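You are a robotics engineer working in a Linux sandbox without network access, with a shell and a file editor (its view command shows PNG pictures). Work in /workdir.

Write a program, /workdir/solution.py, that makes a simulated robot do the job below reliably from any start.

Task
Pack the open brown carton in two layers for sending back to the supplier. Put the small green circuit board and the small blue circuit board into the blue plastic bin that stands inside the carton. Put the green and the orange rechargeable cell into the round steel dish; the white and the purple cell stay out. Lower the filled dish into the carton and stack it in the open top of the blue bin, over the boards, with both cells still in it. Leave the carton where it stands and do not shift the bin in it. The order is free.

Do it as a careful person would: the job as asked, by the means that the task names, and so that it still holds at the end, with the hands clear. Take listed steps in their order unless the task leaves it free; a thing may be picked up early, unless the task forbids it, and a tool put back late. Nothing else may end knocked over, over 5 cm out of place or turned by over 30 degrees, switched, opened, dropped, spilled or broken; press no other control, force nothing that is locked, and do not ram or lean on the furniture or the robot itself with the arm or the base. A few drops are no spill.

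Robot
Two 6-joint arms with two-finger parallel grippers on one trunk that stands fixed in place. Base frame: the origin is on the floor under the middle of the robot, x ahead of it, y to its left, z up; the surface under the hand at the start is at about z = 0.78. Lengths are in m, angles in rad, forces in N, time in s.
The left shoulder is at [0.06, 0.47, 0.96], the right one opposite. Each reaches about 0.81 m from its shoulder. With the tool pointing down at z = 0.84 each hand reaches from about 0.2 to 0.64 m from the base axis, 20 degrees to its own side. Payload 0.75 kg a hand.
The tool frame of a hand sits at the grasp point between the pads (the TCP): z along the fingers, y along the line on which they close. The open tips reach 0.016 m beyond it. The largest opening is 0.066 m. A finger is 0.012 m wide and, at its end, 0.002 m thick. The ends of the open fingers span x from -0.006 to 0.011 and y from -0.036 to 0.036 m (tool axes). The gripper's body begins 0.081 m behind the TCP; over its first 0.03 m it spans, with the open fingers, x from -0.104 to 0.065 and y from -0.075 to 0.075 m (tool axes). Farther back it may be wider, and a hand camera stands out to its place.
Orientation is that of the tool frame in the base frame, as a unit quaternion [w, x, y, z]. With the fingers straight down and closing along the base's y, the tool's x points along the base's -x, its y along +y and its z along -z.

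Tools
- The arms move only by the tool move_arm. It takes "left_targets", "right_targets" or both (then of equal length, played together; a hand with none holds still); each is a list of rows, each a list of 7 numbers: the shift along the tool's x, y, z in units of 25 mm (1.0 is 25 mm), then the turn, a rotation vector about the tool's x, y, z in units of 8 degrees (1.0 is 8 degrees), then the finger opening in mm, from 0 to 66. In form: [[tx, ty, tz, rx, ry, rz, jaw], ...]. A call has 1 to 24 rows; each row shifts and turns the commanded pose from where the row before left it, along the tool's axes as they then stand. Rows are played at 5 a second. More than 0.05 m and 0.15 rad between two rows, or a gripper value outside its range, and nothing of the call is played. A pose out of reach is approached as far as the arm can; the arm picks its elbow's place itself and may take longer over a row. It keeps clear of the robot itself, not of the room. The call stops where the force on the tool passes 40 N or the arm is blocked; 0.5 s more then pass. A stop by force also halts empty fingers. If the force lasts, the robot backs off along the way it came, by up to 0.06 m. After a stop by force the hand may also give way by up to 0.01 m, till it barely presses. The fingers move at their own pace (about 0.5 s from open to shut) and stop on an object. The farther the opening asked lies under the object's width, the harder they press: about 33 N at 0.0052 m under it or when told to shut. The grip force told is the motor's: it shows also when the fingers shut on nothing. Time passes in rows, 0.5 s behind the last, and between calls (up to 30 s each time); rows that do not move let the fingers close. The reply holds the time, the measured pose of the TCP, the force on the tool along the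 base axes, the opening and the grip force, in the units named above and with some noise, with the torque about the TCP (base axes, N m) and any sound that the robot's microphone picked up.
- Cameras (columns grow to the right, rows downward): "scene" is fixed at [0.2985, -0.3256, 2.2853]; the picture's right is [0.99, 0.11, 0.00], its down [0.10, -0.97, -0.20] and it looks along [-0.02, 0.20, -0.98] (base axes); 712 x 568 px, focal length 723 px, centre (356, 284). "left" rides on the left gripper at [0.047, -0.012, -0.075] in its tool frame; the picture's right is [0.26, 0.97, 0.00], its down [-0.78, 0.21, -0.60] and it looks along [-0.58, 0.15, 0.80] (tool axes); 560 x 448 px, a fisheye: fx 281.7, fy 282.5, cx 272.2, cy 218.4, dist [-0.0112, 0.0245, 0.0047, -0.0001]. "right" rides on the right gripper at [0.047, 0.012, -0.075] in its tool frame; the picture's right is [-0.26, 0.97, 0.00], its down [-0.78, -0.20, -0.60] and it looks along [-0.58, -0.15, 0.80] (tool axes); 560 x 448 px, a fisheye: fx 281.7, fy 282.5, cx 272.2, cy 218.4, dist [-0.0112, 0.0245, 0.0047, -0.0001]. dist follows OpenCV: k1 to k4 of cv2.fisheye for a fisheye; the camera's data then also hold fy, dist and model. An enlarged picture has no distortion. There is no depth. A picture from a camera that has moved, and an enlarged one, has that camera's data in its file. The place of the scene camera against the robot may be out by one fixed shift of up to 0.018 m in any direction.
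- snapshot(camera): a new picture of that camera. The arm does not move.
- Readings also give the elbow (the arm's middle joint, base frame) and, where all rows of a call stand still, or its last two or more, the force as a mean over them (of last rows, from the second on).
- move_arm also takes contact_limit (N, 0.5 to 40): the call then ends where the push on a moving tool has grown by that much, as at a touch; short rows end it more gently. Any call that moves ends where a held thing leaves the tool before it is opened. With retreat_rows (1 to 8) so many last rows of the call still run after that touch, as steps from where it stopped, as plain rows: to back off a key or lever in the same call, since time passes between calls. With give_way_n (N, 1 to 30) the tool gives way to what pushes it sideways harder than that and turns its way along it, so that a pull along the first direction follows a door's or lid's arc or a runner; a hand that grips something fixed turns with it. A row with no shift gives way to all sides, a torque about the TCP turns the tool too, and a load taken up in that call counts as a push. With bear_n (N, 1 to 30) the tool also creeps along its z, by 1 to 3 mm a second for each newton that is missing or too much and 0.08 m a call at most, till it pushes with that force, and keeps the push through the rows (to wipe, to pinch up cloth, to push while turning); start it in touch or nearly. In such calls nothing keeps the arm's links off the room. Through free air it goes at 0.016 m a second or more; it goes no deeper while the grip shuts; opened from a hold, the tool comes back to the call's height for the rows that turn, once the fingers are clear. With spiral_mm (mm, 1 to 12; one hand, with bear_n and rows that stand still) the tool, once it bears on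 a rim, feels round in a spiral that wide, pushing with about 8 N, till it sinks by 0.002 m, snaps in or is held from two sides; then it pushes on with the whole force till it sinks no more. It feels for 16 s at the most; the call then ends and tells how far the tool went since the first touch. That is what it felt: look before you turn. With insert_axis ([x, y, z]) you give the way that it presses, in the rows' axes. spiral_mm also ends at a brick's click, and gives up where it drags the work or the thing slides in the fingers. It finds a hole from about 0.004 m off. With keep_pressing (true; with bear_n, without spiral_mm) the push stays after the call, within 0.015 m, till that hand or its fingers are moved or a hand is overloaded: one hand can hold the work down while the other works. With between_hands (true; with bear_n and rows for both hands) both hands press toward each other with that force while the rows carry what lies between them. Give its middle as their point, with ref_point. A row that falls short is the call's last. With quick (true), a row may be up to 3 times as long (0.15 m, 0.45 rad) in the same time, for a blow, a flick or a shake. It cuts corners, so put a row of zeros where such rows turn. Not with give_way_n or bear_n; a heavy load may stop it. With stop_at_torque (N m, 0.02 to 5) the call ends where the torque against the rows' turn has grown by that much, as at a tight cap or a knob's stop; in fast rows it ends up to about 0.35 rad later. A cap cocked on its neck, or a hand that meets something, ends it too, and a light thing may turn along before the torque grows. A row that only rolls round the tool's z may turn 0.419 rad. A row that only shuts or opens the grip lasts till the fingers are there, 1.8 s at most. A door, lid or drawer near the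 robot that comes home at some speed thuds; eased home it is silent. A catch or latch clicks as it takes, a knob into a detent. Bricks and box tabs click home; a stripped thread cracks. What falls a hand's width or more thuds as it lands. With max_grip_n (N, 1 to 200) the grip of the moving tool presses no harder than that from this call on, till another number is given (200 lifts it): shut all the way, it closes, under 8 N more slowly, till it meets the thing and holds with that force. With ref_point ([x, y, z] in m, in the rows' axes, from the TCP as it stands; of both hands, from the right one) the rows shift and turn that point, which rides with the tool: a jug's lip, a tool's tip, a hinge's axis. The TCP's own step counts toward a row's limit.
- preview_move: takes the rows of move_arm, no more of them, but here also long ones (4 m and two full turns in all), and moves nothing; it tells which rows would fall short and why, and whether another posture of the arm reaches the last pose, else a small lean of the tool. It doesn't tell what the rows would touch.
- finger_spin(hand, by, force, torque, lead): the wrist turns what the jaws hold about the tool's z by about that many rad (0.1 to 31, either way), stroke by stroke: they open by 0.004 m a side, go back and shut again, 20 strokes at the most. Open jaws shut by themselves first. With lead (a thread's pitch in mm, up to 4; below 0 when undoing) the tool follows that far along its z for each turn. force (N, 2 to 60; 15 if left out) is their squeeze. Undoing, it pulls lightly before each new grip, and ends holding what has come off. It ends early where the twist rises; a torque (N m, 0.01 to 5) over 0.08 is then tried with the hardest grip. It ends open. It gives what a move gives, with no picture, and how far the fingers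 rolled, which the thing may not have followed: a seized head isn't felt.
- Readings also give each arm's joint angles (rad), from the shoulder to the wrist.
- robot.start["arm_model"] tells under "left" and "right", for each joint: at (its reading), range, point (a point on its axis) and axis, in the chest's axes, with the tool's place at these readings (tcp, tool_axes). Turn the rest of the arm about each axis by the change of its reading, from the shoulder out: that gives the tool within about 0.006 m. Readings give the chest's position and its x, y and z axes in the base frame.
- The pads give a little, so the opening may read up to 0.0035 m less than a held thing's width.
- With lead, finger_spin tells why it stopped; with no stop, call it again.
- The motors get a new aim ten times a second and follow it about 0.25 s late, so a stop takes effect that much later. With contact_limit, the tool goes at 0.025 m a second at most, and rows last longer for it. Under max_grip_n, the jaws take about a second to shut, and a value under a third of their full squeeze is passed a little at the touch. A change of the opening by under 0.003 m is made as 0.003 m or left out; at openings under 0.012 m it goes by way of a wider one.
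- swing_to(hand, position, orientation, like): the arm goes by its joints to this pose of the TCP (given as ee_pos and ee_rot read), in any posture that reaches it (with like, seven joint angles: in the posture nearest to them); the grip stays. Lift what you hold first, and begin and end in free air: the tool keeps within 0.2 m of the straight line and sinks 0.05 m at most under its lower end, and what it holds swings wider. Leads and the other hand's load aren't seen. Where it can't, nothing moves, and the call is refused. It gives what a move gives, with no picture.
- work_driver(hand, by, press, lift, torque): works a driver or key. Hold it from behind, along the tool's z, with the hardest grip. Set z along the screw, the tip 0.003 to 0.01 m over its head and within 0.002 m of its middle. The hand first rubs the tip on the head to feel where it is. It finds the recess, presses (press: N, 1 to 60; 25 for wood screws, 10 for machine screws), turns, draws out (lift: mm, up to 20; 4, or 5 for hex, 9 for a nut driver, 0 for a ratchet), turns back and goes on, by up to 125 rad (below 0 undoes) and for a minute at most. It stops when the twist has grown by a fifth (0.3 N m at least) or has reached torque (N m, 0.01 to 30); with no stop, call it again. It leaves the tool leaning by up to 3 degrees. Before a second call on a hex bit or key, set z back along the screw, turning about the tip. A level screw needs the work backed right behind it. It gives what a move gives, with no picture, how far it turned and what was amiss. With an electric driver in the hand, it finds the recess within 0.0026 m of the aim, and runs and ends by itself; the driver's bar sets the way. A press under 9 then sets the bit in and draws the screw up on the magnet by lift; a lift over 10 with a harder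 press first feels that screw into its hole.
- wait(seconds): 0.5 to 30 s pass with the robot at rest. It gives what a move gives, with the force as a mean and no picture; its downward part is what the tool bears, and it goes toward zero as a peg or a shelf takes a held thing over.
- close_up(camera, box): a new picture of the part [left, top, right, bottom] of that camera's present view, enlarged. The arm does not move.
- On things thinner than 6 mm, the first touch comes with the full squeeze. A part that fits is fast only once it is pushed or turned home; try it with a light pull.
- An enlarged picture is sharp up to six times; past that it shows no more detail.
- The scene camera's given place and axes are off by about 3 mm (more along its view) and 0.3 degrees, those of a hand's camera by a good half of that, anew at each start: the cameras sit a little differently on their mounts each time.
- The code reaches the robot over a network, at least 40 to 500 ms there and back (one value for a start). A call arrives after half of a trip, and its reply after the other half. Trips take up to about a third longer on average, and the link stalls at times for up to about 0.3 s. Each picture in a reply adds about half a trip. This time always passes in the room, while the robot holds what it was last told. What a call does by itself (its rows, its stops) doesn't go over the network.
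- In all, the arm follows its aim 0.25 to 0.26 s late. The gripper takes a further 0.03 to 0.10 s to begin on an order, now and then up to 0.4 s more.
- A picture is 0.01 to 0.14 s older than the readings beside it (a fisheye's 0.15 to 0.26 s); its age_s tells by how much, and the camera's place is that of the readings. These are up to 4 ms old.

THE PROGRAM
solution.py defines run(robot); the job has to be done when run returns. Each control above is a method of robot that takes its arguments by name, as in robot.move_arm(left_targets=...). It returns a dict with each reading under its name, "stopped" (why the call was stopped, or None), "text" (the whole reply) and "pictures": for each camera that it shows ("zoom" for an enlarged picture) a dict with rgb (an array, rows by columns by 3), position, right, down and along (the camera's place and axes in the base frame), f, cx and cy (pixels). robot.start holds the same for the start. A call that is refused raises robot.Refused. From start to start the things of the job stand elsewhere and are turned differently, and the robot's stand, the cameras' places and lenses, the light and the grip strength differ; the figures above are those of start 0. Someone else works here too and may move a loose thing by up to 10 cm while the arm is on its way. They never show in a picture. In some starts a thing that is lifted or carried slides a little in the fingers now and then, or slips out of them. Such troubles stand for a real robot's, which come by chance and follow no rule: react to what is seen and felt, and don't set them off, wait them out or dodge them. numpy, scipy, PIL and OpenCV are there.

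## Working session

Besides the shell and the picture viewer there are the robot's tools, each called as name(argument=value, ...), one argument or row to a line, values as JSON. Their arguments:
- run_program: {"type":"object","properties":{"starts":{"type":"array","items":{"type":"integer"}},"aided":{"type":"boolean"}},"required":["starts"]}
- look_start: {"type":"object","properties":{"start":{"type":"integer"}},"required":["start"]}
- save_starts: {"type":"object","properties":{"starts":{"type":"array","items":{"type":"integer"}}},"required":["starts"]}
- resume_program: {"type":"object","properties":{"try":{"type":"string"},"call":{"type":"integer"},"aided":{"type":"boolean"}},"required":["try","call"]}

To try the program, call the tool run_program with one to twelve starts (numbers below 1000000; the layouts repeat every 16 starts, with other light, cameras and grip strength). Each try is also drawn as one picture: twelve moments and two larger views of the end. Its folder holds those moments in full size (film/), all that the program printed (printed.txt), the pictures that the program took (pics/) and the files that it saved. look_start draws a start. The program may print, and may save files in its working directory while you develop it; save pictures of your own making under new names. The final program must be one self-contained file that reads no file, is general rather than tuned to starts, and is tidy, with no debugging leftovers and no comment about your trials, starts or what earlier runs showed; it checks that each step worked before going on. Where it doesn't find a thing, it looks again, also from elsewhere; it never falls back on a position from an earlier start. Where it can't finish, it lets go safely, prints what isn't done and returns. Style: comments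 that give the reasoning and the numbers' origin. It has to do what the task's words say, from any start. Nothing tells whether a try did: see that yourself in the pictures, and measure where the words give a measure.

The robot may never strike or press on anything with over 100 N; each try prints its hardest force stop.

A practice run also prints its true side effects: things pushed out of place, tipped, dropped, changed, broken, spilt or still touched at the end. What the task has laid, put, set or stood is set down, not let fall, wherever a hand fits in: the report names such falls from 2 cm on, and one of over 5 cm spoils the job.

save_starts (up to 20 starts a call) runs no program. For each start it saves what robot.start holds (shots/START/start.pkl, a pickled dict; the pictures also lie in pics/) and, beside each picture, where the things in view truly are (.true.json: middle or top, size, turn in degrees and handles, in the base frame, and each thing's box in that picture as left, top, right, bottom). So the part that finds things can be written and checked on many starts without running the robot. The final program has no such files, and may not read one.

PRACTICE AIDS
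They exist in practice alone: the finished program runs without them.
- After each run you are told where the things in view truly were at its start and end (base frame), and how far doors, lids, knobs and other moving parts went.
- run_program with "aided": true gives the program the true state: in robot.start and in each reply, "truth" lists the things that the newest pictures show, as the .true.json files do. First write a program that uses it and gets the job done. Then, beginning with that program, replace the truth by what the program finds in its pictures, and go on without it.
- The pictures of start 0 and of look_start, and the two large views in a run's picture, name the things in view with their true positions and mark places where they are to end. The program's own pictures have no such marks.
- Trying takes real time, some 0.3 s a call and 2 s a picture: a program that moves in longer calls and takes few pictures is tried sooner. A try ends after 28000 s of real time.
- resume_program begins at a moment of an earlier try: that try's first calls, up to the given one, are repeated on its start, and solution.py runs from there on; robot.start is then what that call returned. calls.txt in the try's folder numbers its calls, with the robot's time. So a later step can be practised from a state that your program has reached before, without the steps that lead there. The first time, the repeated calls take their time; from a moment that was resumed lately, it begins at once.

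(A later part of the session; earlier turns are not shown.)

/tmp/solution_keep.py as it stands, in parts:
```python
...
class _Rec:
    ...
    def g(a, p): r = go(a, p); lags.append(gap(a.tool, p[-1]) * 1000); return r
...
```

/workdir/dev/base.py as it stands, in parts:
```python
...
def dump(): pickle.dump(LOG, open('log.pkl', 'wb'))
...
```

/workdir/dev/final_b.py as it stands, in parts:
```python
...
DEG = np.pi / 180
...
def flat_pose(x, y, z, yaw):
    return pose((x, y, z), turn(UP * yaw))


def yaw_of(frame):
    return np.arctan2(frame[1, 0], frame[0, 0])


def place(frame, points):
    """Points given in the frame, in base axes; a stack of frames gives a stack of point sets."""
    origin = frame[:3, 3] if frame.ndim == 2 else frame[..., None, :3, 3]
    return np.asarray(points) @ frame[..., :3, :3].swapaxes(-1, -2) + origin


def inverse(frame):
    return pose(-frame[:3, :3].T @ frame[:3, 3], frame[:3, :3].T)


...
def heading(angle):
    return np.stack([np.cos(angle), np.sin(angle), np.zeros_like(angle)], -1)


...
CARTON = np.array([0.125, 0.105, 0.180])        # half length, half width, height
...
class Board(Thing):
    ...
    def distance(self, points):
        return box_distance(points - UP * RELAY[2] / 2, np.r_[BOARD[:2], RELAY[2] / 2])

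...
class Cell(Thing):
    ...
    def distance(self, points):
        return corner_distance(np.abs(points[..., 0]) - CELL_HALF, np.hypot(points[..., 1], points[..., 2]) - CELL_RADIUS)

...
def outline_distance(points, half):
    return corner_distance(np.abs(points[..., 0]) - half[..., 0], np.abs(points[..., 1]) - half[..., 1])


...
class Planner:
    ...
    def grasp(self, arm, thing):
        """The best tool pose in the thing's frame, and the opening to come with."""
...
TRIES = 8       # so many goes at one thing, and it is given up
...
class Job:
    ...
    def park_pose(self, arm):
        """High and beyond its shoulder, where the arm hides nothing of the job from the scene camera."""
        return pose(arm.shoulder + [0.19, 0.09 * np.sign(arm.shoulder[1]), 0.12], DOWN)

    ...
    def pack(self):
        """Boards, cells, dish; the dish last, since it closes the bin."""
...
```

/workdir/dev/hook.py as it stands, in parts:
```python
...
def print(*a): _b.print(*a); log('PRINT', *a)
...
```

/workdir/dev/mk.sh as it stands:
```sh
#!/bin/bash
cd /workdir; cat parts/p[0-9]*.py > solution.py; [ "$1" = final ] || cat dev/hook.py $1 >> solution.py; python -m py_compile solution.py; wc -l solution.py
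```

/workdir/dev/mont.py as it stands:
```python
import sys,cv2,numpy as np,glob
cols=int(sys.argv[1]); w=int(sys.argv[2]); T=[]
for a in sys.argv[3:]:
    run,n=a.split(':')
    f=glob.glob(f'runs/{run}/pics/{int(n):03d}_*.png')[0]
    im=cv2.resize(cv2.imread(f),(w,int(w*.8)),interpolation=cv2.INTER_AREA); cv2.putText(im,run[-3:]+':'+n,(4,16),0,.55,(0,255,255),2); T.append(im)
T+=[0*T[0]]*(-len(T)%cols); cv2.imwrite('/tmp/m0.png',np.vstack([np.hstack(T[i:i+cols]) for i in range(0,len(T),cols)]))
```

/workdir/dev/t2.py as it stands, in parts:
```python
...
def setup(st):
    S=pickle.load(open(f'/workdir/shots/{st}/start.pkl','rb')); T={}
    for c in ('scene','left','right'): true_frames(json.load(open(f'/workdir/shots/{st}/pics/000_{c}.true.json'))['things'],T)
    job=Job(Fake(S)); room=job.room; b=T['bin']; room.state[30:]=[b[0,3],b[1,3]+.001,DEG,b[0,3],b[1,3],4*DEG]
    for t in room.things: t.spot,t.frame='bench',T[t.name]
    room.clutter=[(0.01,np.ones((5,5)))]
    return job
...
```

run_program(
  starts=[300,301,302,303,304,305,306,307,308,309,310,311],
)

```text
start 300: the program ran to its end; ended at 310 s after 217 calls; force stops 0; side effects: none; picture: runs/042_start300/film.png
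truly, at the start (base frame, m): green relay board middle [0.297, 0.372, 0.791], turned 9.0 degrees; repair bin middle [0.34, 0.049, 0.846], turned -86.0 degrees; burnt blue relay board middle [0.426, 0.229, 0.791], turned 0.0 degrees; green rechargeable cell middle [0.433, -0.288, 0.787], turned 91.0 degrees; screw dish top [0.28, -0.29, 0.794], turned 150.0 degrees; orange rechargeable cell middle [0.45, -0.2, 0.787], turned -84.0 degrees; steel parts dish middle [0.28, -0.29, 0.801], turned 150.0 degrees; open carton middle [0.34, 0.05, 0.87], turned -3.0 degrees; large blue capacitor middle [0.53, 0.22, 0.822], turned -90.0 degrees; power transistor middle [0.506, 0.07, 0.782], turned -90.0 degrees; yellow capacitor discharger middle [0.541, 0.135, 0.788], turned -90.0 degrees; power transistor middle [0.536, 0.07, 0.782], turned -90.0 degrees
truly, at the end (base frame, m): green relay board middle [0.296, 0.036, 0.799], turned -87.0 degrees; repair bin middle [0.34, 0.049, 0.846], turned -86.0 degrees; burnt blue relay board middle [0.381, 0.063, 0.799], turned 92.0 degrees; green rechargeable cell middle [0.382, 0.06, 0.894], turned -163.0 degrees; screw dish top [0.346, 0.05, 0.89], turned -139.0 degrees; orange rechargeable cell middle [0.395, 0.068, 0.893], turned -162.0 degrees; steel parts dish middle [0.347, 0.05, 0.897], turned -139.0 degrees; red probe lead middle [0.337, 0.734, 0.787]; black probe lead middle [0.36, 0.761, 0.79]; flux brush middle [0.495, -0.403, 0.784], turned -90.0 degrees; soldering iron stand middle [0.575, 0.54, 0.808], turned -90.0 degrees; soldering iron middle [0.586, 0.54, 0.823], turned -90.0 degrees
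truly, parts that move: test fan rotor turns from 0 (shut) to 360 (open) degrees: 0 at the start, 0 to 0 on the way, 0 at the end; preheater dial turns from 0 (shut) to 140 (open) degrees: 0 at the start, 0 to 0 on the way, 0 at the end

start 301: the program ran to its end; ended at 400 s after 276 calls; force stops 0; side effects: none; picture: runs/042_start301/film.png
truly, at the start (base frame, m): green relay board middle [0.264, 0.406, 0.791], turned -95.0 degrees; repair bin middle [0.34, 0.099, 0.846], turned -86.0 degrees; burnt blue relay board middle [0.408, 0.402, 0.791], turned -112.0 degrees; green rechargeable cell middle [0.428, -0.039, 0.787], turned -95.0 degrees; screw dish top [0.328, -0.231, 0.794], turned 89.0 degrees; orange rechargeable cell middle [0.455, -0.253, 0.787], turned -110.0 degrees; steel parts dish middle [0.328, -0.231, 0.801], turned 89.0 degrees; open carton middle [0.34, 0.1, 0.87], turned -3.0 degrees; large blue capacitor middle [0.53, 0.27, 0.822], turned -90.0 degrees; yellow capacitor discharger middle [0.541, 0.185, 0.788], turned -90.0 degrees; power transistor middle [0.506, 0.12, 0.782], turned -90.0 degrees; power transistor middle [0.536, 0.12, 0.782], turned -90.0 degrees; fresh carbon filter cassette middle [0.55, 0.03, 0.787], turned -90.0 degrees; power transistor middle [0.566, 0.12, 0.782], turned -90.0 degrees; test fan rotor middle [0.65, 0.205, 0.793], turned to 0.0 degrees (shut 0.0, open 360.0); spare cooling fan middle [0.65, 0.205, 0.792], turned -90.0 degrees
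truly, at the end (base frame, m): green relay board middle [0.283, 0.083, 0.799], turned -87.0 degrees; repair bin middle [0.34, 0.1, 0.846], turned -86.0 degrees; burnt blue relay board middle [0.384, 0.114, 0.799], turned 93.0 degrees; green rechargeable cell middle [0.355, 0.134, 0.895], turned 10.0 degrees; screw dish top [0.342, 0.1, 0.89], turned 120.0 degrees; orange rechargeable cell middle [0.353, 0.149, 0.895], turned 74.0 degrees; steel parts dish middle [0.343, 0.1, 0.897], turned 120.0 degrees; red probe lead middle [0.337, 0.784, 0.787]; black probe lead middle [0.36, 0.811, 0.79]; soldering iron stand middle [0.575, 0.59, 0.808], turned -90.0 degrees; flux brush middle [0.495, -0.353, 0.784], turned -90.0 degrees; soldering iron middle [0.586, 0.59, 0.823], turned -90.0 degrees
truly, parts that move: test fan rotor turns from 0 (shut) to 360 (open) degrees: 0 at the start, 0 to 0 on the way, 0 at the end; preheater dial turns from 0 (shut) to 140 (open) degrees: 0 at the start, 0 to 0 on the way, 0 at the end
Setback: the dish does not hang in the hand as it should
Setback: the dish does not hang in the hand as it should

start 302: the program ran to its end; ended at 345 s after 216 calls; force stops 0; side effects: none; picture: runs/042_start302/film.png
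truly, at the start (base frame, m): green relay board middle [0.369, 0.323, 0.791], turned 75.0 degrees; repair bin middle [0.34, -0.001, 0.846], turned -86.0 degrees; burnt blue relay board middle [0.382, 0.179, 0.791], turned 23.0 degrees; green rechargeable cell middle [0.421, -0.163, 0.787], turned 166.0 degrees; screw dish top [0.282, -0.204, 0.794], turned -89.0 degrees; orange rechargeable cell middle [0.382, -0.351, 0.787], turned -87.0 degrees; steel parts dish middle [0.282, -0.204, 0.801], turned -89.0 degrees; open carton middle [0.34, 0.0, 0.87], turned -3.0 degrees; large blue capacitor middle [0.53, 0.17, 0.822], turned -90.0 degrees; power transistor middle [0.507, 0.02, 0.782], turned -90.0 degrees; yellow capacitor discharger middle [0.541, 0.085, 0.788], turned -90.0 degrees; power transistor middle [0.537, 0.02, 0.782], turned -90.0 degrees; fresh carbon filter cassette middle [0.55, -0.07, 0.787], turned -90.0 degrees; power transistor middle [0.567, 0.02, 0.782], turned -90.0 degrees
truly, at the end (base frame, m): green relay board middle [0.302, 0.01, 0.799], turned 94.0 degrees; repair bin middle [0.34, -0.001, 0.846], turned -86.0 degrees; burnt blue relay board middle [0.384, 0.014, 0.799], turned 92.0 degrees; green rechargeable cell middle [0.351, 0.051, 0.897], turned 97.0 degrees; screw dish top [0.346, 0.0, 0.889], turned 90.0 degrees; orange rechargeable cell middle [0.39, 0.023, 0.894], turned 19.0 degrees; steel parts dish middle [0.347, 0.0, 0.896], turned 90.0 degrees; red probe lead middle [0.337, 0.684, 0.787]; flux brush middle [0.495, -0.453, 0.784], turned -90.0 degrees
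truly, parts that move: multimeter dial turns from 0 (shut) to 120 (open) degrees: 0 at the start, 0 to 0 on the way, 0 at the end; test fan rotor turns from 0 (shut) to 360 (open) degrees: 0 at the start, 0 to 0 on the way, 0 at the end; multimeter light button slides from 0 (shut) to 2 (open) mm: -0 at the start, -0 to -0 on the way, -0 at the end; preheater dial turns from 0 (shut) to 140 (open) degrees: 0 at the start, 0 to 0 on the way, 0 at the end

start 303: the program ran to its end; ended at 410 s after 228 calls; force stops 1, the hardest at 40 N; side effects: none; picture: runs/042_start303/film.png
truly, at the start (base frame, m): green relay board middle [0.271, 0.331, 0.791], turned -5.0 degrees; repair bin middle [0.34, 0.099, 0.846], turned -86.0 degrees; burnt blue relay board middle [0.428, 0.42, 0.791], turned 86.0 degrees; green rechargeable cell middle [0.414, -0.052, 0.787], turned 161.0 degrees; screw dish top [0.261, -0.175, 0.794], turned 7.0 degrees; orange rechargeable cell middle [0.393, -0.178, 0.787], turned 37.0 degrees; steel parts dish middle [0.261, -0.175, 0.801], turned 7.0 degrees; open carton middle [0.34, 0.1, 0.87], turned -3.0 degrees; large blue capacitor middle [0.53, 0.27, 0.822], turned -90.0 degrees; power transistor middle [0.507, 0.12, 0.782], turned -90.0 degrees; yellow capacitor discharger middle [0.541, 0.185, 0.788], turned -90.0 degrees; power transistor middle [0.537, 0.12, 0.782], turned -90.0 degrees; power transistor middle [0.567, 0.12, 0.782], turned -90.0 degrees; fresh carbon filter cassette middle [0.55, 0.03, 0.787], turned -90.0 degrees; white rechargeable cell middle [0.58, -0.19, 0.787], turned -90.0 degrees
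truly, at the end (base frame, m): green relay board middle [0.301, 0.085, 0.799], turned -86.0 degrees; repair bin middle [0.34, 0.099, 0.846], turned -86.0 degrees; burnt blue relay board middle [0.378, 0.092, 0.799], turned -86.0 degrees; green rechargeable cell middle [0.357, 0.064, 0.894], turned 131.0 degrees; screw dish top [0.342, 0.1, 0.888], turned 153.0 degrees; orange rechargeable cell middle [0.375, 0.06, 0.894], turned 129.0 degrees; steel parts dish middle [0.342, 0.1, 0.895], turned 153.0 degrees; red probe lead middle [0.337, 0.784, 0.787]; black probe lead middle [0.36, 0.811, 0.79]; flux brush middle [0.495, -0.353, 0.784], turned -90.0 degrees; soldering iron stand middle [0.575, 0.59, 0.808], turned -90.0 degrees
truly, parts that move: test fan rotor turns from 0 (shut) to 360 (open) degrees: 0 at the start, 0 to 0 on the way, 0 at the end; power supply switch slides from 0 (shut) to 12 (open) mm: -0 at the start, -0 to -0 on the way, -0 at the end; soldering temperature dial turns from 0 (shut) to 180 (open) degrees: 0 at the start, 0 to 0 on the way, 0 at the end

start 304: the program ran to its end; ended at 444 s after 252 calls; force stops 0; side effects: none; picture: runs/042_start304/film.png
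truly, at the start (base frame, m): green relay board middle [0.314, 0.347, 0.791], turned -4.0 degrees; repair bin middle [0.34, -0.001, 0.846], turned -86.0 degrees; burnt blue relay board middle [0.329, 0.251, 0.791], turned -24.0 degrees; green rechargeable cell middle [0.43, -0.322, 0.787], turned 18.0 degrees; screw dish top [0.271, -0.313, 0.794], turned -88.0 degrees; orange rechargeable cell middle [0.44, -0.437, 0.787], turned 31.0 degrees; steel parts dish middle [0.271, -0.313, 0.801], turned -88.0 degrees; open carton middle [0.34, 0.0, 0.87], turned -3.0 degrees; large blue capacitor middle [0.53, 0.17, 0.822], turned -90.0 degrees; power transistor middle [0.506, 0.02, 0.782], turned -90.0 degrees; yellow capacitor discharger middle [0.541, 0.085, 0.788], turned -90.0 degrees; power transistor middle [0.536, 0.02, 0.782], turned -90.0 degrees; power transistor middle [0.566, 0.02, 0.782], turned -90.0 degrees
truly, at the end (base frame, m): green relay board middle [0.295, -0.015, 0.799], turned -85.0 degrees; repair bin middle [0.34, -0.001, 0.846], turned -86.0 degrees; burnt blue relay board middle [0.395, 0.017, 0.799], turned 96.0 degrees; green rechargeable cell middle [0.344, 0.05, 0.893], turned 89.0 degrees; screw dish top [0.345, -0.001, 0.886], turned 58.0 degrees; orange rechargeable cell middle [0.341, 0.036, 0.893], turned -90.0 degrees; steel parts dish middle [0.345, -0.001, 0.893], turned 58.0 degrees; red probe lead middle [0.337, 0.684, 0.787]; black probe lead middle [0.36, 0.711, 0.79]; flux brush middle [0.495, -0.453, 0.784], turned -90.0 degrees; soldering iron stand middle [0.575, 0.49, 0.808], turned -90.0 degrees; red test probe middle [0.569, 0.695, 0.785], turned -90.0 degrees; multimeter light button middle [0.48, 0.833, 0.81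], slid to -0.0 (shut 0.0, open 0.002); soldering iron middle [0.586, 0.49, 0.823], turned -90.0 degrees; black test probe middle [0.569, 0.725, 0.785], turned -90.0 degrees
truly, parts that move: multimeter dial turns from 0 (shut) to 120 (open) degrees: 0 at the start, 0 to 0 on the way, 0 at the end; test fan rotor turns from 0 (shut) to 360 (open) degrees: 0 at the start, 0 to 0 on the way, 0 at the end; multimeter light button slides from 0 (shut) to 2 (open) mm: -0 at the start, -0 to -0 on the way, -0 at the end; preheater dial turns from 0 (shut) to 140 (open) degrees: 0 at the start, 0 to 0 on the way, 0 at the end

start 305: the program ran to its end; ended at 372 s after 221 calls; force stops 0; side effects: none; picture: runs/042_start305/film.png
truly, at the start (base frame, m): green relay board middle [0.287, 0.187, 0.791], turned 34.0 degrees; repair bin middle [0.34, -0.001, 0.846], turned -86.0 degrees; burnt blue relay board middle [0.407, 0.324, 0.791], turned -127.0 degrees; green rechargeable cell middle [0.413, -0.321, 0.787], turned -180.0 degrees; screw dish top [0.276, -0.261, 0.794], turned -111.0 degrees; orange rechargeable cell middle [0.385, -0.396, 0.787], turned 130.0 degrees; steel parts dish middle [0.276, -0.261, 0.801], turned -111.0 degrees; open carton middle [0.34, 0.0, 0.87], turned -3.0 degrees; power transistor middle [0.507, 0.02, 0.782], turned -90.0 degrees; large blue capacitor middle [0.53, 0.17, 0.822], turned -90.0 degrees; yellow capacitor discharger middle [0.541, 0.085, 0.788], turned -90.0 degrees; power transistor middle [0.537, 0.02, 0.782], turned -90.0 degrees; fresh carbon filter cassette middle [0.55, -0.07, 0.787], turned -90.0 degrees; power transistor middle [0.567, 0.02, 0.782], turned -90.0 degrees
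truly, at the end (base frame, m): green relay board middle [0.294, -0.016, 0.799], turned -86.0 degrees; repair bin middle [0.34, -0.001, 0.846], turned -86.0 degrees; burnt blue relay board middle [0.388, 0.012, 0.799], turned 95.0 degrees; green rechargeable cell middle [0.333, 0.049, 0.891], turned -74.0 degrees; screw dish top [0.347, 0.0, 0.884], turned 30.0 degrees; orange rechargeable cell middle [0.338, 0.036, 0.892], turned 107.0 degrees; steel parts dish middle [0.347, 0.0, 0.891], turned 30.0 degrees; red probe lead middle [0.337, 0.684, 0.787]; black probe lead middle [0.36, 0.711, 0.79]; flux brush middle [0.495, -0.453, 0.784], turned -90.0 degrees; soldering iron stand middle [0.575, 0.49, 0.808], turned -90.0 degrees
truly, parts that move: multimeter dial turns from 0 (shut) to 120 (open) degrees: 0 at the start, 0 to 0 on the way, 0 at the end; test fan rotor turns from 0 (shut) to 360 (open) degrees: 0 at the start, 0 to 0 on the way, 0 at the end; multimeter light button slides from 0 (shut) to 2 (open) mm: -0 at the start, -0 to -0 on the way, -0 at the end; preheater dial turns from 0 (shut) to 140 (open) degrees: 0 at the start, 0 to 0 on the way, 0 at the end

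start 306: the program ran to its end; ended at 381 s after 241 calls; force stops 0; side effects: none; picture: runs/042_start306/film.png
truly, at the start (base frame, m): green relay board middle [0.255, 0.315, 0.791], turned -40.0 degrees; repair bin middle [0.34, -0.001, 0.846], turned -86.0 degrees; burnt blue relay board middle [0.437, 0.321, 0.791], turned 167.0 degrees; green rechargeable cell middle [0.457, -0.245, 0.787], turned -63.0 degrees; screw dish top [0.27, -0.335, 0.794], turned 16.0 degrees; orange rechargeable cell middle [0.441, -0.401, 0.787], turned -179.0 degrees; steel parts dish middle [0.27, -0.335, 0.801], turned 16.0 degrees; open carton middle [0.34, 0.0, 0.87], turned -3.0 degrees; power transistor middle [0.506, 0.02, 0.782], turned -90.0 degrees; large blue capacitor middle [0.53, 0.17, 0.822], turned -90.0 degrees; yellow capacitor discharger middle [0.541, 0.085, 0.788], turned -90.0 degrees; power transistor middle [0.536, 0.02, 0.782], turned -90.0 degrees; fresh carbon filter cassette middle [0.55, -0.07, 0.787], turned -90.0 degrees; power transistor middle [0.566, 0.02, 0.782], turned -90.0 degrees
truly, at the end (base frame, m): green relay board middle [0.283, -0.017, 0.799], turned -88.0 degrees; repair bin middle [0.34, -0.001, 0.846], turned -86.0 degrees; burnt blue relay board middle [0.389, 0.016, 0.799], turned 95.0 degrees; green rechargeable cell middle [0.362, 0.039, 0.894], turned 88.0 degrees; screw dish top [0.343, -0.001, 0.889], turned -141.0 degrees; orange rechargeable cell middle [0.379, 0.012, 0.893], turned -40.0 degrees; steel parts dish middle [0.343, -0.001, 0.896], turned -141.0 degrees; red probe lead middle [0.337, 0.684, 0.787]; black probe lead middle [0.36, 0.711, 0.79]; flux brush middle [0.495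, -0.453, 0.784], turned -90.0 degrees; soldering iron stand middle [0.575, 0.49, 0.808], turned -90.0 degrees; red test probe middle [0.569, 0.695, 0.785], turned -90.0 degrees
truly, parts that move: multimeter dial turns from 0 (shut) to 120 (open) degrees: 0 at the start, 0 to 0 on the way, 0 at the end; test fan rotor turns from 0 (shut) to 360 (open) degrees: 0 at the start, 0 to 0 on the way, 0 at the end; multimeter light button slides from 0 (shut) to 2 (open) mm: -0 at the start, -0 to -0 on the way, -0 at the end; preheater dial turns from 0 (shut) to 140 (open) degrees: 0 at the start, 0 to 0 on the way, 0 at the end; charger spring contact slides from 0 (shut) to 4 (open) mm: -0 at the start, -0 to -0 on the way, -0 at the end
Setback: the dish does not hang in the hand as it should

start 307: the program ran to its end; ended at 387 s after 230 calls; force stops 0; side effects: none; picture: runs/042_start307/film.png
truly, at the start (base frame, m): green relay board middle [0.257, 0.336, 0.791], turned 67.0 degrees; repair bin middle [0.34, -0.001, 0.846], turned -86.0 degrees; burnt blue relay board middle [0.326, 0.234, 0.791], turned -8.0 degrees; green rechargeable cell middle [0.425, -0.183, 0.787], turned -83.0 degrees; screw dish top [0.261, -0.229, 0.794], turned 4.0 degrees; orange rechargeable cell middle [0.433, -0.407, 0.787], turned 155.0 degrees; steel parts dish middle [0.261, -0.229, 0.801], turned 4.0 degrees; open carton middle [0.34, 0.0, 0.87], turned -3.0 degrees; large blue capacitor middle [0.53, 0.17, 0.822], turned -90.0 degrees; power transistor middle [0.506, 0.02, 0.782], turned -90.0 degrees; yellow capacitor discharger middle [0.541, 0.085, 0.788], turned -90.0 degrees; power transistor middle [0.536, 0.02, 0.782], turned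 -90.0 degrees; fresh carbon filter cassette middle [0.55, -0.07, 0.787], turned -90.0 degrees; power transistor middle [0.566, 0.02, 0.782], turned -90.0 degrees; white rechargeable cell middle [0.58, -0.29, 0.787], turned -90.0 degrees; purple rechargeable cell middle [0.58, -0.33, 0.787], turned -90.0 degrees
truly, at the end (base frame, m): green relay board middle [0.395, -0.013, 0.799], turned -86.0 degrees; repair bin middle [0.34, -0.001, 0.846], turned -86.0 degrees; burnt blue relay board middle [0.295, -0.014, 0.799], turned -88.0 degrees; green rechargeable cell middle [0.354, -0.05, 0.896], turned 98.0 degrees; screw dish top [0.345, 0.0, 0.889], turned 168.0 degrees; orange rechargeable cell middle [0.351, -0.034, 0.896], turned 100.0 degrees; steel parts dish middle [0.345, 0.0, 0.896], turned 168.0 degrees; red probe lead middle [0.337, 0.684, 0.787]; black probe lead middle [0.36, 0.711, 0.79]; flux brush middle [0.495, -0.453, 0.784], turned -90.0 degrees; soldering iron stand middle [0.575, 0.49, 0.808], turned -90.0 degrees; multimeter dial middle [0.443, 0.86, 0.812], turned to 0.0 degrees (shut 0.0, open 120.0); red test probe middle [0.569, 0.695, 0.785], turned -90.0 degrees; multimeter light button middle [0.48, 0.833, 0.81], slid to -0.0 (shut 0.0, open 0.002)
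truly, parts that move: multimeter dial turns from 0 (shut) to 120 (open) degrees: 0 at the start, 0 to 0 on the way, 0 at the end; test fan rotor turns from 0 (shut) to 360 (open) degrees: 0 at the start, 0 to 0 on the way, 0 at the end; multimeter light button slides from 0 (shut) to 2 (open) mm: -0 at the start, -0 to -0 on the way, -0 at the end; preheater dial turns from 0 (shut) to 140 (open) degrees: 0 at the start, 0 to 0 on the way, 0 at the end; charger spring contact slides from 0 (shut) to 4 (open) mm: -0 at the start, -0 to -0 on the way, -0 at the end

start 308: the program ran to its end; ended at 382 s after 240 calls; force stops 0; side effects: none; picture: runs/042_start308/film.png
truly, at the start (base frame, m): green relay board middle [0.41, 0.256, 0.791], turned -5.0 degrees; repair bin middle [0.34, 0.049, 0.846], turned -86.0 degrees; burnt blue relay board middle [0.379, 0.356, 0.791], turned 165.0 degrees; green rechargeable cell middle [0.458, -0.244, 0.787], turned 167.0 degrees; screw dish top [0.283, -0.19, 0.794], turned -92.0 degrees; orange rechargeable cell middle [0.367, -0.307, 0.787], turned -60.0 degrees; steel parts dish middle [0.283, -0.19, 0.801], turned -92.0 degrees; open carton middle [0.34, 0.05, 0.87], turned -3.0 degrees; large blue capacitor middle [0.53, 0.22, 0.822], turned -90.0 degrees; power transistor middle [0.507, 0.07, 0.782], turned -90.0 degrees; yellow capacitor discharger middle [0.541, 0.135, 0.788], turned -90.0 degrees; power transistor middle [0.537, 0.07, 0.782], turned -90.0 degrees; white rechargeable cell middle [0.58, -0.24, 0.787], turned -90.0 degrees; power transistor middle [0.567, 0.07, 0.782], turned -90.0 degrees; fresh carbon filter cassette middle [0.55, -0.02, 0.787], turned -90.0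 degrees; purple rechargeable cell middle [0.58, -0.28, 0.787], turned -90.0 degrees
truly, at the end (base frame, m): green relay board middle [0.296, 0.036, 0.799], turned -85.0 degrees; repair bin middle [0.34, 0.049, 0.846], turned -86.0 degrees; burnt blue relay board middle [0.385, 0.063, 0.799], turned 91.0 degrees; green rechargeable cell middle [0.378, 0.052, 0.894], turned 76.0 degrees; screw dish top [0.343, 0.05, 0.889], turned 66.0 degrees; orange rechargeable cell middle [0.382, 0.076, 0.894], turned -129.0 degrees; steel parts dish middle [0.344, 0.05, 0.896], turned 66.0 degrees; red probe lead middle [0.337, 0.734, 0.787]; black probe lead middle [0.36, 0.761, 0.79]; flux brush middle [0.495, -0.403, 0.784], turned -90.0 degrees; soldering iron stand middle [0.575, 0.54, 0.808], turned -90.0 degrees
truly, parts that move: test fan rotor turns from 0 (shut) to 360 (open) degrees: 0 at the start, 0 to 0 on the way, 0 at the end; preheater dial turns from 0 (shut) to 140 (open) degrees: 0 at the start, 0 to 0 on the way, 0 at the end; charger spring contact slides from 0 (shut) to 4 (open) mm: -0 at the start, -0 to -0 on the way, -0 at the end

start 309: the program ran to its end; ended at 374 s after 244 calls; force stops 0; side effects: none; picture: runs/042_start309/film.png
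truly, at the start (base frame, m): green relay board middle [0.278, 0.4, 0.791], turned -101.0 degrees; repair bin middle [0.34, 0.049, 0.846], turned -86.0 degrees; burnt blue relay board middle [0.441, 0.394, 0.791], turned 42.0 degrees; green rechargeable cell middle [0.399, -0.202, 0.787], turned 10.0 degrees; screw dish top [0.264, -0.28, 0.794], turned -177.0 degrees; orange rechargeable cell middle [0.384, -0.131, 0.787], turned 97.0 degrees; steel parts dish middle [0.264, -0.28, 0.801], turned -177.0 degrees; open carton middle [0.34, 0.05, 0.87], turned -3.0 degrees; large blue capacitor middle [0.53, 0.22, 0.822], turned -90.0 degrees; yellow capacitor discharger middle [0.541, 0.135, 0.788], turned -90.0 degrees; power transistor middle [0.506, 0.07, 0.782], turned -90.0 degrees; fresh carbon filter cassette middle [0.55, -0.02, 0.787], turned -90.0 degrees; power transistor middle [0.536, 0.07, 0.782], turned -90.0 degrees; power transistor middle [0.566, 0.07, 0.782], turned -90.0 degrees
truly, at the end (base frame, m): green relay board middle [0.298, 0.033, 0.799], turned -84.0 degrees; repair bin middle [0.34, 0.049, 0.846], turned -86.0 degrees; burnt blue relay board middle [0.385, 0.063, 0.799], turned 93.0 degrees; green rechargeable cell middle [0.331, 0.094, 0.897], turned 120.0 degrees; screw dish top [0.345, 0.049, 0.889], turned -12.0 degrees; orange rechargeable cell middle [0.367, 0.085, 0.894], turned 92.0 degrees; steel parts dish middle [0.345, 0.049, 0.896], turned -12.0 degrees; red probe lead middle [0.337, 0.734, 0.787]; black probe lead middle [0.36, 0.761, 0.79]; flux brush middle [0.495, -0.403, 0.784], turned -90.0 degrees; soldering iron stand middle [0.575, 0.54, 0.808], turned -90.0 degrees; soldering iron middle [0.586, 0.54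, 0.823], turned -90.0 degrees
truly, parts that move: test fan rotor turns from 0 (shut) to 360 (open) degrees: 0 at the start, 0 to 0 on the way, 0 at the end; soldering temperature dial turns from 0 (shut) to 180 (open) degrees: 0 at the start, 0 to 0 on the way, 0 at the end; soldering station switch slides from 0 (shut) to 12 (open) mm: -0 at the start, -0 to -0 on the way, -0 at the end; power supply switch slides from 0 (shut) to 12 (open) mm: -0 at the start, -0 to -0 on the way, -0 at the end; voltage dial turns from 0 (shut) to 180 (open) degrees: 0 at the start, 0 to 0 on the way, 0 at the end; preheater dial turns from 0 (shut) to 140 (open) degrees: 0 at the start, 0 to 0 on the way, 0 at the end
Setback: the dish does not hang in the hand as it should

start 310: the program ran to its end; ended at 385 s after 244 calls; force stops 0; side effects: green relay board was let fall 3 cm into its place; picture: runs/042_start310/film.png
truly, at the start (base frame, m): green relay board middle [0.263, 0.269, 0.791], turned -144.0 degrees; repair bin middle [0.34, -0.001, 0.846], turned -86.0 degrees; burnt blue relay board middle [0.407, 0.25, 0.791], turned -7.0 degrees; green rechargeable cell middle [0.435, -0.282, 0.787], turned 140.0 degrees; screw dish top [0.279, -0.241, 0.794], turned -175.0 degrees; orange rechargeable cell middle [0.397, -0.21, 0.787], turned 170.0 degrees; steel parts dish middle [0.279, -0.241, 0.801], turned -175.0 degrees; open carton middle [0.34, 0.0, 0.87], turned -3.0 degrees; large blue capacitor middle [0.53, 0.17, 0.822], turned -90.0 degrees; power transistor middle [0.507, 0.02, 0.782], turned -90.0 degrees; yellow capacitor discharger middle [0.541, 0.085, 0.788], turned -90.0 degrees; power transistor middle [0.537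, 0.02, 0.782], turned -90.0 degrees; fresh carbon filter cassette middle [0.55, -0.07, 0.787], turned -90.0 degrees; power transistor middle [0.567, 0.02, 0.782], turned -90.0 degrees; white rechargeable cell middle [0.58, -0.29, 0.787], turned -90.0 degrees; purple rechargeable cell middle [0.58, -0.33, 0.787], turned -90.0 degrees
truly, at the end (base frame, m): green relay board middle [0.288, -0.029, 0.799], turned -175.0 degrees; repair bin middle [0.34, -0.001, 0.846], turned -86.0 degrees; burnt blue relay board middle [0.393, 0.017, 0.799], turned 95.0 degrees; green rechargeable cell middle [0.354, 0.045, 0.896], turned -82.0 degrees; screw dish top [0.346, -0.001, 0.889], turned -14.0 degrees; orange rechargeable cell middle [0.383, 0.004, 0.896], turned -63.0 degrees; steel parts dish middle [0.346, -0.001, 0.896], turned -14.0 degrees; red probe lead middle [0.337, 0.684, 0.787]; black probe lead middle [0.36, 0.711, 0.79]; flux brush middle [0.495, -0.453, 0.784], turned -90.0 degrees; soldering iron stand middle [0.575, 0.49, 0.808], turned -90.0 degrees; red test probe middle [0.569, 0.695, 0.785], turned -90.0 degrees; multimeter dial middle [0.443, 0.86, 0.812], turned to 0.0 degrees (shut 0.0, open 120.0)
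truly, parts that move: multimeter dial turns from 0 (shut) to 120 (open) degrees: 0 at the start, 0 to 0 on the way, 0 at the end; test fan rotor turns from 0 (shut) to 360 (open) degrees: 0 at the start, 0 to 0 on the way, 0 at the end; multimeter light button slides from 0 (shut) to 2 (open) mm: -0 at the start, -0 to -0 on the way, -0 at the end; preheater dial turns from 0 (shut) to 140 (open) degrees: 0 at the start, 0 to 0 on the way, 0 at the end; charger spring contact slides from 0 (shut) to 4 (open) mm: -0 at the start, -0 to -0 on the way, -0 at the end
Setback: the green board is not where it was

start 311: the program ran to its end; ended at 370 s after 241 calls; force stops 0; side effects: none; picture: runs/042_start311/film.png
truly, at the start (base frame, m): green relay board middle [0.291, 0.317, 0.791], turned -152.0 degrees; repair bin middle [0.34, 0.049, 0.846], turned -86.0 degrees; burnt blue relay board middle [0.428, 0.307, 0.791], turned 2.0 degrees; green rechargeable cell middle [0.443, -0.242, 0.787], turned 97.0 degrees; screw dish top [0.295, -0.283, 0.794], turned 55.0 degrees; orange rechargeable cell middle [0.334, -0.141, 0.787], turned 57.0 degrees; steel parts dish middle [0.295, -0.283, 0.801], turned 55.0 degrees; open carton middle [0.34, 0.05, 0.87], turned -3.0 degrees; large blue capacitor middle [0.53, 0.22, 0.822], turned -90.0 degrees; yellow capacitor discharger middle [0.541, 0.135, 0.788], turned -90.0 degrees; power transistor middle [0.507, 0.07, 0.782], turned -90.0 degrees; power transistor middle [0.537, 0.07, 0.782], turned -90.0 degrees; power transistor middle [0.567, 0.07, 0.782], turned -90.0 degrees; fresh carbon filter cassette middle [0.55, -0.02, 0.787], turned -90.0 degrees; test fan rotor middle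 [0.65, 0.155, 0.793], turned to 0.0 degrees (shut 0.0, open 360.0); spare cooling fan middle [0.65, 0.155, 0.792], turned -90.0 degrees
truly, at the end (base frame, m): green relay board middle [0.297, 0.037, 0.799], turned -86.0 degrees; repair bin middle [0.34, 0.049, 0.846], turned -86.0 degrees; burnt blue relay board middle [0.395, 0.066, 0.799], turned 93.0 degrees; green rechargeable cell middle [0.351, 0.014, 0.896], turned -78.0 degrees; screw dish top [0.346, 0.049, 0.889], turned -166.0 degrees; orange rechargeable cell middle [0.357, 0.0, 0.896], turned 101.0 degrees; steel parts dish middle [0.346, 0.049, 0.896], turned -166.0 degrees; red probe lead middle [0.337, 0.734, 0.787]; black probe lead middle [0.36, 0.761, 0.79]; flux brush middle [0.495, -0.403, 0.784], turned -90.0 degrees; soldering iron stand middle [0.575, 0.54, 0.808], turned -90.0 degrees; soldering iron middle [0.586, 0.54, 0.823], turned -90.0 degrees
truly, parts that move: test fan rotor turns from 0 (shut) to 360 (open) degrees: 0 at the start, 0 to 0 on the way, 0 at the end; preheater dial turns from 0 (shut) to 140 (open) degrees: 0 at the start, 0 to 0 on the way, 0 at the end
```

```bash
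cd /workdir; ls runs/042_start310/pics | grep -E "left.png" | head -22 | tr '\n' ' '; echo; sed -n 20,75p runs/042_start310/calls.txt | grep -v close_up | tr '\n' ';'
```

```text
000_left.png 014_left.png 016_left.png 019_left.png 029_left.png 034_left.png 045_left.png 050_left.png 057_left.png 059_left.png 062_left.png 072_left.png 078_left.png 085_left.png 096_left.png 100_left.png 106_left.png 109_left.png 114_left.png 123_left.png 129_left.png 136_left.png 
23 39.9 s move_arm;24 40.0 s snapshot;25 42.1 s move_arm;26 43.8 s move_arm;27 45.4 s move_arm;28 45.6 s snapshot;29 50.1 s move_arm;30 50.3 s snapshot;36 61.1 s move_arm;37 61.2 s snapshot;38 63.2 s move_arm;39 64.8 s move_arm;40 66.3 s move_arm;41 66.5 s snapshot;42 68.4 s move_arm;43 69.7 s move_arm;44 71.3 s move_arm;45 73.6 s move_arm;46 73.8 s snapshot;47 76.8 s move_arm;48 76.9 s snapshot;49 80.8 s move_arm;50 81.0 s snapshot;51 82.8 s move_arm;52 84.5 s move_arm;53 86.1 s move_arm;54 87.8 s move_arm;55 89.3 s move_arm;56 90.7 s move_arm;57 92.2 s move_arm;58 92.4 s snapshot;59 94.2 s move_arm;60 95.8 s move_arm;61 97.3 s move_arm;62 98.8 s move_arm;63 98.9 s snapshot;64 100.7 s move_arm;65 102.0 s move_arm;66 104.5 s move_arm;67 106.9 s move_arm;68 108.6 s move_arm;69 108.8 s snapshot;70 114.4 s move_arm;71 114.6 s snapshot;
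```

```bash
cd /workdir; python3 dev/mont.py 4 420 042_start310:34 042_start310:45 042_start310:50 042_start310:57 042_start310:62 042_start310:72 042_start310:78 042_start310:85
```

```text
(no output)
```

View /tmp/m0.png

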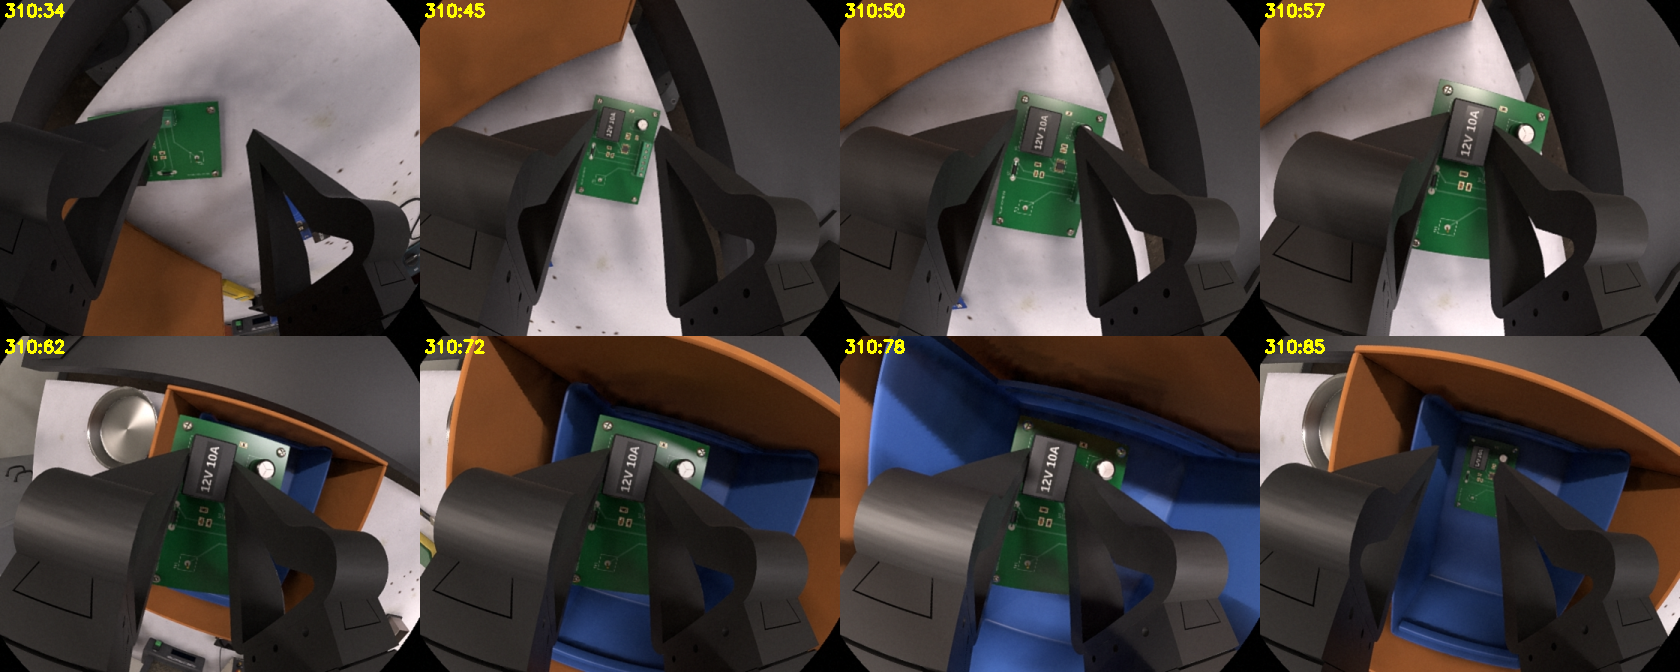

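```bash
cd /workdir; cat dev/t2.py; grep -n "HAND_POINTS" -B14 -A6 parts/p2.py | tail -42
```

```text
exec(open('/workdir/dev/t1.py').read().split("if __name__")[0])
def fr(f): return '%s yaw %.0f lean %.0f'%(f[:3,3]*1000,yaw_of(f[:3,:3]@DOWN)/DEG,np.arccos(min(1,abs(f[2,2])))/DEG)
def setup(st):
    S=pickle.load(open(f'/workdir/shots/{st}/start.pkl','rb')); T={}
    for c in ('scene','left','right'): true_frames(json.load(open(f'/workdir/shots/{st}/pics/000_{c}.true.json'))['things'],T)
    job=Job(Fake(S)); room=job.room; b=T['bin']; room.state[30:]=[b[0,3],b[1,3]+.001,DEG,b[0,3],b[1,3],4*DEG]
    for t in room.things: t.spot,t.frame='bench',T[t.name]
    room.clutter=[(0.01,np.ones((5,5)))]
    return job
def play(job,verbose=True):
    room=job.room; P=job.planner
    for t in room.things:
        arm=room.arms[t not in room.boards]; arm.read=job.park_pose(arm); t0=time.time()
        def way(goal,ig=()):
            p=P.way(arm,goal,0.01,ig); arm.read=p[-1]; return '%.0f@%.0f'%(P.clearances(arm,p,arm.jaw,ig)[0].min()*1000,p[:,2,3].max()*1000)
        try:
            grip,arm.jaw=P.grasp(arm,t); g=t.frame@grip; out=[t.name,fr(g),'op %.0f c %.0f s %.2f'%(arm.jaw*1000,P.clearances(arm,g[None],arm.jaw,[t])[0][0]*1000,arm.strain(g))]
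            out+=[way(job.above(arm,g,.09,t.lead_in)),way(job.above(arm,g,.03,t.lead_in),[t])]
            arm.load,arm.held,arm.width=t,inverse(grip),{'b':.025,'c':.05 if arm.jaw>.06 else .014,'d':.003}[t.name.split()[-1][0]]; t.spot='hand'; t.arm=arm; arm.jaw=arm.width
            sup=room.support(t.goal,t)[0]; rest=P.rest(arm,t.goal,arm.width+.011); g=sup@rest@grip
            out+=['|',fr(g),'c %.0f s %.2f'%(P.clearances(arm,g[None],arm.width+.011)[0][0]*1000,arm.strain(g)),'rest',rest[:3,3]*1000,'%.0f'%(np.arccos(rest[2,2])/DEG)]
            top=0.08 if t.goal=='dish' else .985-sup[2,3]
            out+=[way(job.above(arm,g,top)),way(job.above(arm,g,.025))]
            room.note(t,t.goal,sup@flat_pose(*rest[:2,3],t.rest,yaw_of(rest))); arm.load=None
        except Setback as e: out=['FAIL',t.name,e]; arm.load=None
        if verbose or out[0]=='FAIL': print('  ',*out,'%.1fs'%(time.time()-t0))
if __name__=='__main__':
    for st in map(int,sys.argv[1:]): print(st); play(setup(st))
104-FINGER = np.vstack([combinations((PAD_X - wide, PAD_X + wide), (inner, outer), (z,)) for z, wide, inner, outer in
105-                    ((TIP, 0.0055, 0.0, 0.002), (-0.030, 0.020, 0.003, 0.023), (-0.052, 0.028, 0.005, 0.027),
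106-                     (-0.072, 0.022, 0.005, 0.027))])
107-FINGERS = {side: Solid(FINGER * [1, side, 1]) for side in (-1, 1)}
108-# Its outline near the tip, as the hand's camera sees it.
109-FINGER_OUTLINE = np.array([(-0.0149, 0.0037, -0.0218), (-0.0012, 0, TIP), (0.009, 0, TIP), (0.0152, 0.0161, -0.017)])
110-HAND_BODY = [Solid(points) for points in (
111-    combinations((-0.018, 0.018), (-0.075, 0.075), (-0.072, -0.100)),           # the fingers' rail
112-    combinations((-0.040, 0.032), (-0.045, 0.045), (-0.085, -0.105)),           # and its back
113-    combinations((0.020, 0.065), (-0.024, 0.024), (-0.070, -0.098)),            # the camera
114-    combinations((-0.042, 0.022), (-0.030, 0.030), (-0.100, -0.225)),           # the wrist
115-    combinations((-0.070, -0.030), (-0.020, 0.020), (-0.112, -0.135)),          # a bracket, and the block on it
116-    np.array([(x, y, z) for y in (-0.023, 0.023)
117-              for x, z in ((-0.106, -0.094), (-0.117, -0.116), (-0.075, -0.136), (-0.064, -0.113))]))]
118:HAND_POINTS = edge_points(HAND_BODY, 0.012)
119-FINGER_POINTS = edge_points([FINGERS[1]], 0.012)
120-
121-
122-def finger_points(opening):
123-    """Points on both fingers' edges; a stack of openings gives a stack of them."""
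124-    one = FINGER_POINTS + np.asarray(opening)[..., None, None] * [0, 0.5, 0]
```

```bash
cd /workdir; nproc; cat > dev/t7.py <<'E'
# Monte Carlo: one thing displaced by up to 10 cm; plan grasp and rest for it
import os; os.environ['OMP_NUM_THREADS']=os.environ['OPENBLAS_NUM_THREADS']='1'
exec(open('/workdir/dev/t2.py').read().split("if __name__=='__main__':\n    for st")[0])
from multiprocessing import Pool
def one(a):
    st,seed,kinds=a; rng=np.random.default_rng(seed); job=setup(st); room=job.room; P=job.planner
    t=room.things[rng.choice(kinds)]
    for _ in range(200):
        d=rng.uniform(.04,.10)*heading(rng.uniform(0,6.28)); f=flat_pose(*(t.frame[:2,3]+d[:2]),t.frame[2,3],yaw_of(t.frame)+rng.uniform(-.6,.6))
        pts=place(f,t.points)
        if pts[:,0].min()<0.195 or pts[:,0].max()>0.5: continue
        if outline_distance(place(inverse(room.carton),pts),CARTON).min()<0.01: continue
        if min(o.distance(place(inverse(o.frame),pts)).min() for o in room.things if o is not t)<0.01: continue
        break
    else: return None
    t.frame=f; arm=min(room.arms,key=lambda arm:np.linalg.norm(arm.shoulder-f[:3,3])); arm.read=job.park_pose(arm)
    out=dict(st=st,seed=seed,name=t.name,at=np.round(f[:2,3]*1000),yaw=round(yaw_of(f)/DEG))
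    try:
        grip,arm.jaw=P.grasp(arm,t); g=f@grip; out.update(lean=round(np.arccos(-g[2,2])/DEG),op=round(arm.jaw*1000))
        arm.load,arm.held,arm.width=t,inverse(grip),{'b':.025 if arm.jaw>.04 else .019,'c':.05 if arm.jaw>.06 else .014,'d':.003}[t.name.split()[-1][0]]; t.spot='hand'; t.arm=arm; arm.jaw=arm.width
        rest=P.rest(arm,t.goal,arm.width+.011)
        out.update(z=round((rest[2,3]-t.rest)*1000),low=round(place(rest,t.points)[:,2].min()*1000),tilt=round(np.arccos(abs(rest[2,2]))/DEG))
    except Setback as e: out['fail']=str(e)
    return out
if __name__=='__main__':
    kinds=[int(c) for c in sys.argv[2]]
    with Pool(os.cpu_count()) as p: R=[r for r in p.map(one,[(i%16,i,kinds) for i in range(int(sys.argv[1]))]) if r]
    pickle.dump(R,open('/tmp/mc.pkl','wb'))
    print(len(R),'fails',sum('fail' in r for r in R))
    for r in R:
        if 'fail' in r: print(r)
    import collections
    for op in sorted({r.get('op') for r in R if 'z' in r}):
        Q=[r for r in R if r.get('op')==op and 'z' in r]
        print('op',op,len(Q),'z',np.percentile([r['z'] for r in Q],[0,50,90,100]),'low',np.percentile([r['low'] for r in Q],[0,50,90,100]),'lean',np.percentile([r['lean'] for r in Q],[0,50,90,100]))
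E
time python3 dev/t7.py 240 01
```

```text
2
240 fails 0
op 30 3 z [12. 12. 12. 12.] low [0. 0. 4. 5.] lean [0. 0. 0. 0.]
op 43 237 z [ 8. 13. 15. 17.] low [0. 1. 3. 5.] lean [ 0.  0.  4. 17.]
real	1m41.766s
user	3m13.015s
sys	0m6.551s
```

```bash
cd /workdir; cat > dev/x_one.py <<'E'
def _run(robot):
    job = Job(robot); room = job.room
    for t in room.things[1:]: t.tries = TRIES
    job.pack()
E
dev/mk.sh dev/x_one.py
```

```text
1702 solution.py
```

resume_program(
  try="042_start310",
  call=29,
  aided=true,
)

```text
start 310: the program ran to its end; ended at 146 s after 67 calls; force stops 0; side effects: green relay board was let fall 2 cm into its place; picture: runs/043_start310/film.png
truly, at the start (base frame, m): green relay board middle [0.263, 0.269, 0.791], turned -144.0 degrees; repair bin middle [0.34, -0.001, 0.846], turned -86.0 degrees; burnt blue relay board middle [0.407, 0.25, 0.791], turned -7.0 degrees; green rechargeable cell middle [0.435, -0.282, 0.787], turned 140.0 degrees; screw dish top [0.279, -0.241, 0.794], turned -175.0 degrees; orange rechargeable cell middle [0.397, -0.21, 0.787], turned 170.0 degrees; steel parts dish middle [0.279, -0.241, 0.801], turned -175.0 degrees; open carton middle [0.34, 0.0, 0.87], turned -3.0 degrees; large blue capacitor middle [0.53, 0.17, 0.822], turned -90.0 degrees; power transistor middle [0.507, 0.02, 0.782], turned -90.0 degrees; yellow capacitor discharger middle [0.541, 0.085, 0.788], turned -90.0 degrees; power transistor middle [0.537, 0.02, 0.782], turned -90.0 degrees; fresh carbon filter cassette middle [0.55, -0.07, 0.787], turned -90.0 degrees; power transistor middle [0.567, 0.02, 0.782], turned -90.0 degrees; white rechargeable cell middle [0.58, -0.29, 0.787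], turned -90.0 degrees; purple rechargeable cell middle [0.58, -0.33, 0.787], turned -90.0 degrees
truly, at the end (base frame, m): green relay board middle [0.288, -0.034, 0.799], turned -174.0 degrees; repair bin middle [0.34, -0.001, 0.846], turned -86.0 degrees; burnt blue relay board middle [0.407, 0.25, 0.791], turned -7.0 degrees; green rechargeable cell middle [0.435, -0.282, 0.787], turned 140.0 degrees; screw dish top [0.279, -0.241, 0.794], turned -175.0 degrees; orange rechargeable cell middle [0.397, -0.21, 0.787], turned 170.0 degrees; steel parts dish middle [0.279, -0.241, 0.801], turned -175.0 degrees; flux brush middle [0.495, -0.453, 0.784], turned -90.0 degrees; soldering iron stand middle [0.575, 0.49, 0.808], turned -90.0 degrees
truly, parts that move: multimeter dial turns from 0 (shut) to 120 (open) degrees: 0 at the start, 0 to 0 on the way, 0 at the end; test fan rotor turns from 0 (shut) to 360 (open) degrees: 0 at the start, 0 to 0 on the way, 0 at the end; multimeter light button slides from 0 (shut) to 2 (open) mm: -0 at the start, -0 to -0 on the way, -0 at the end
Not done: the blue board is not in its place in the bin.
Not done: the green cell is not in its place in the dish.
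Not done: the orange cell is not in its place in the dish.
Not done: the dish is not in its place in the bin.
```

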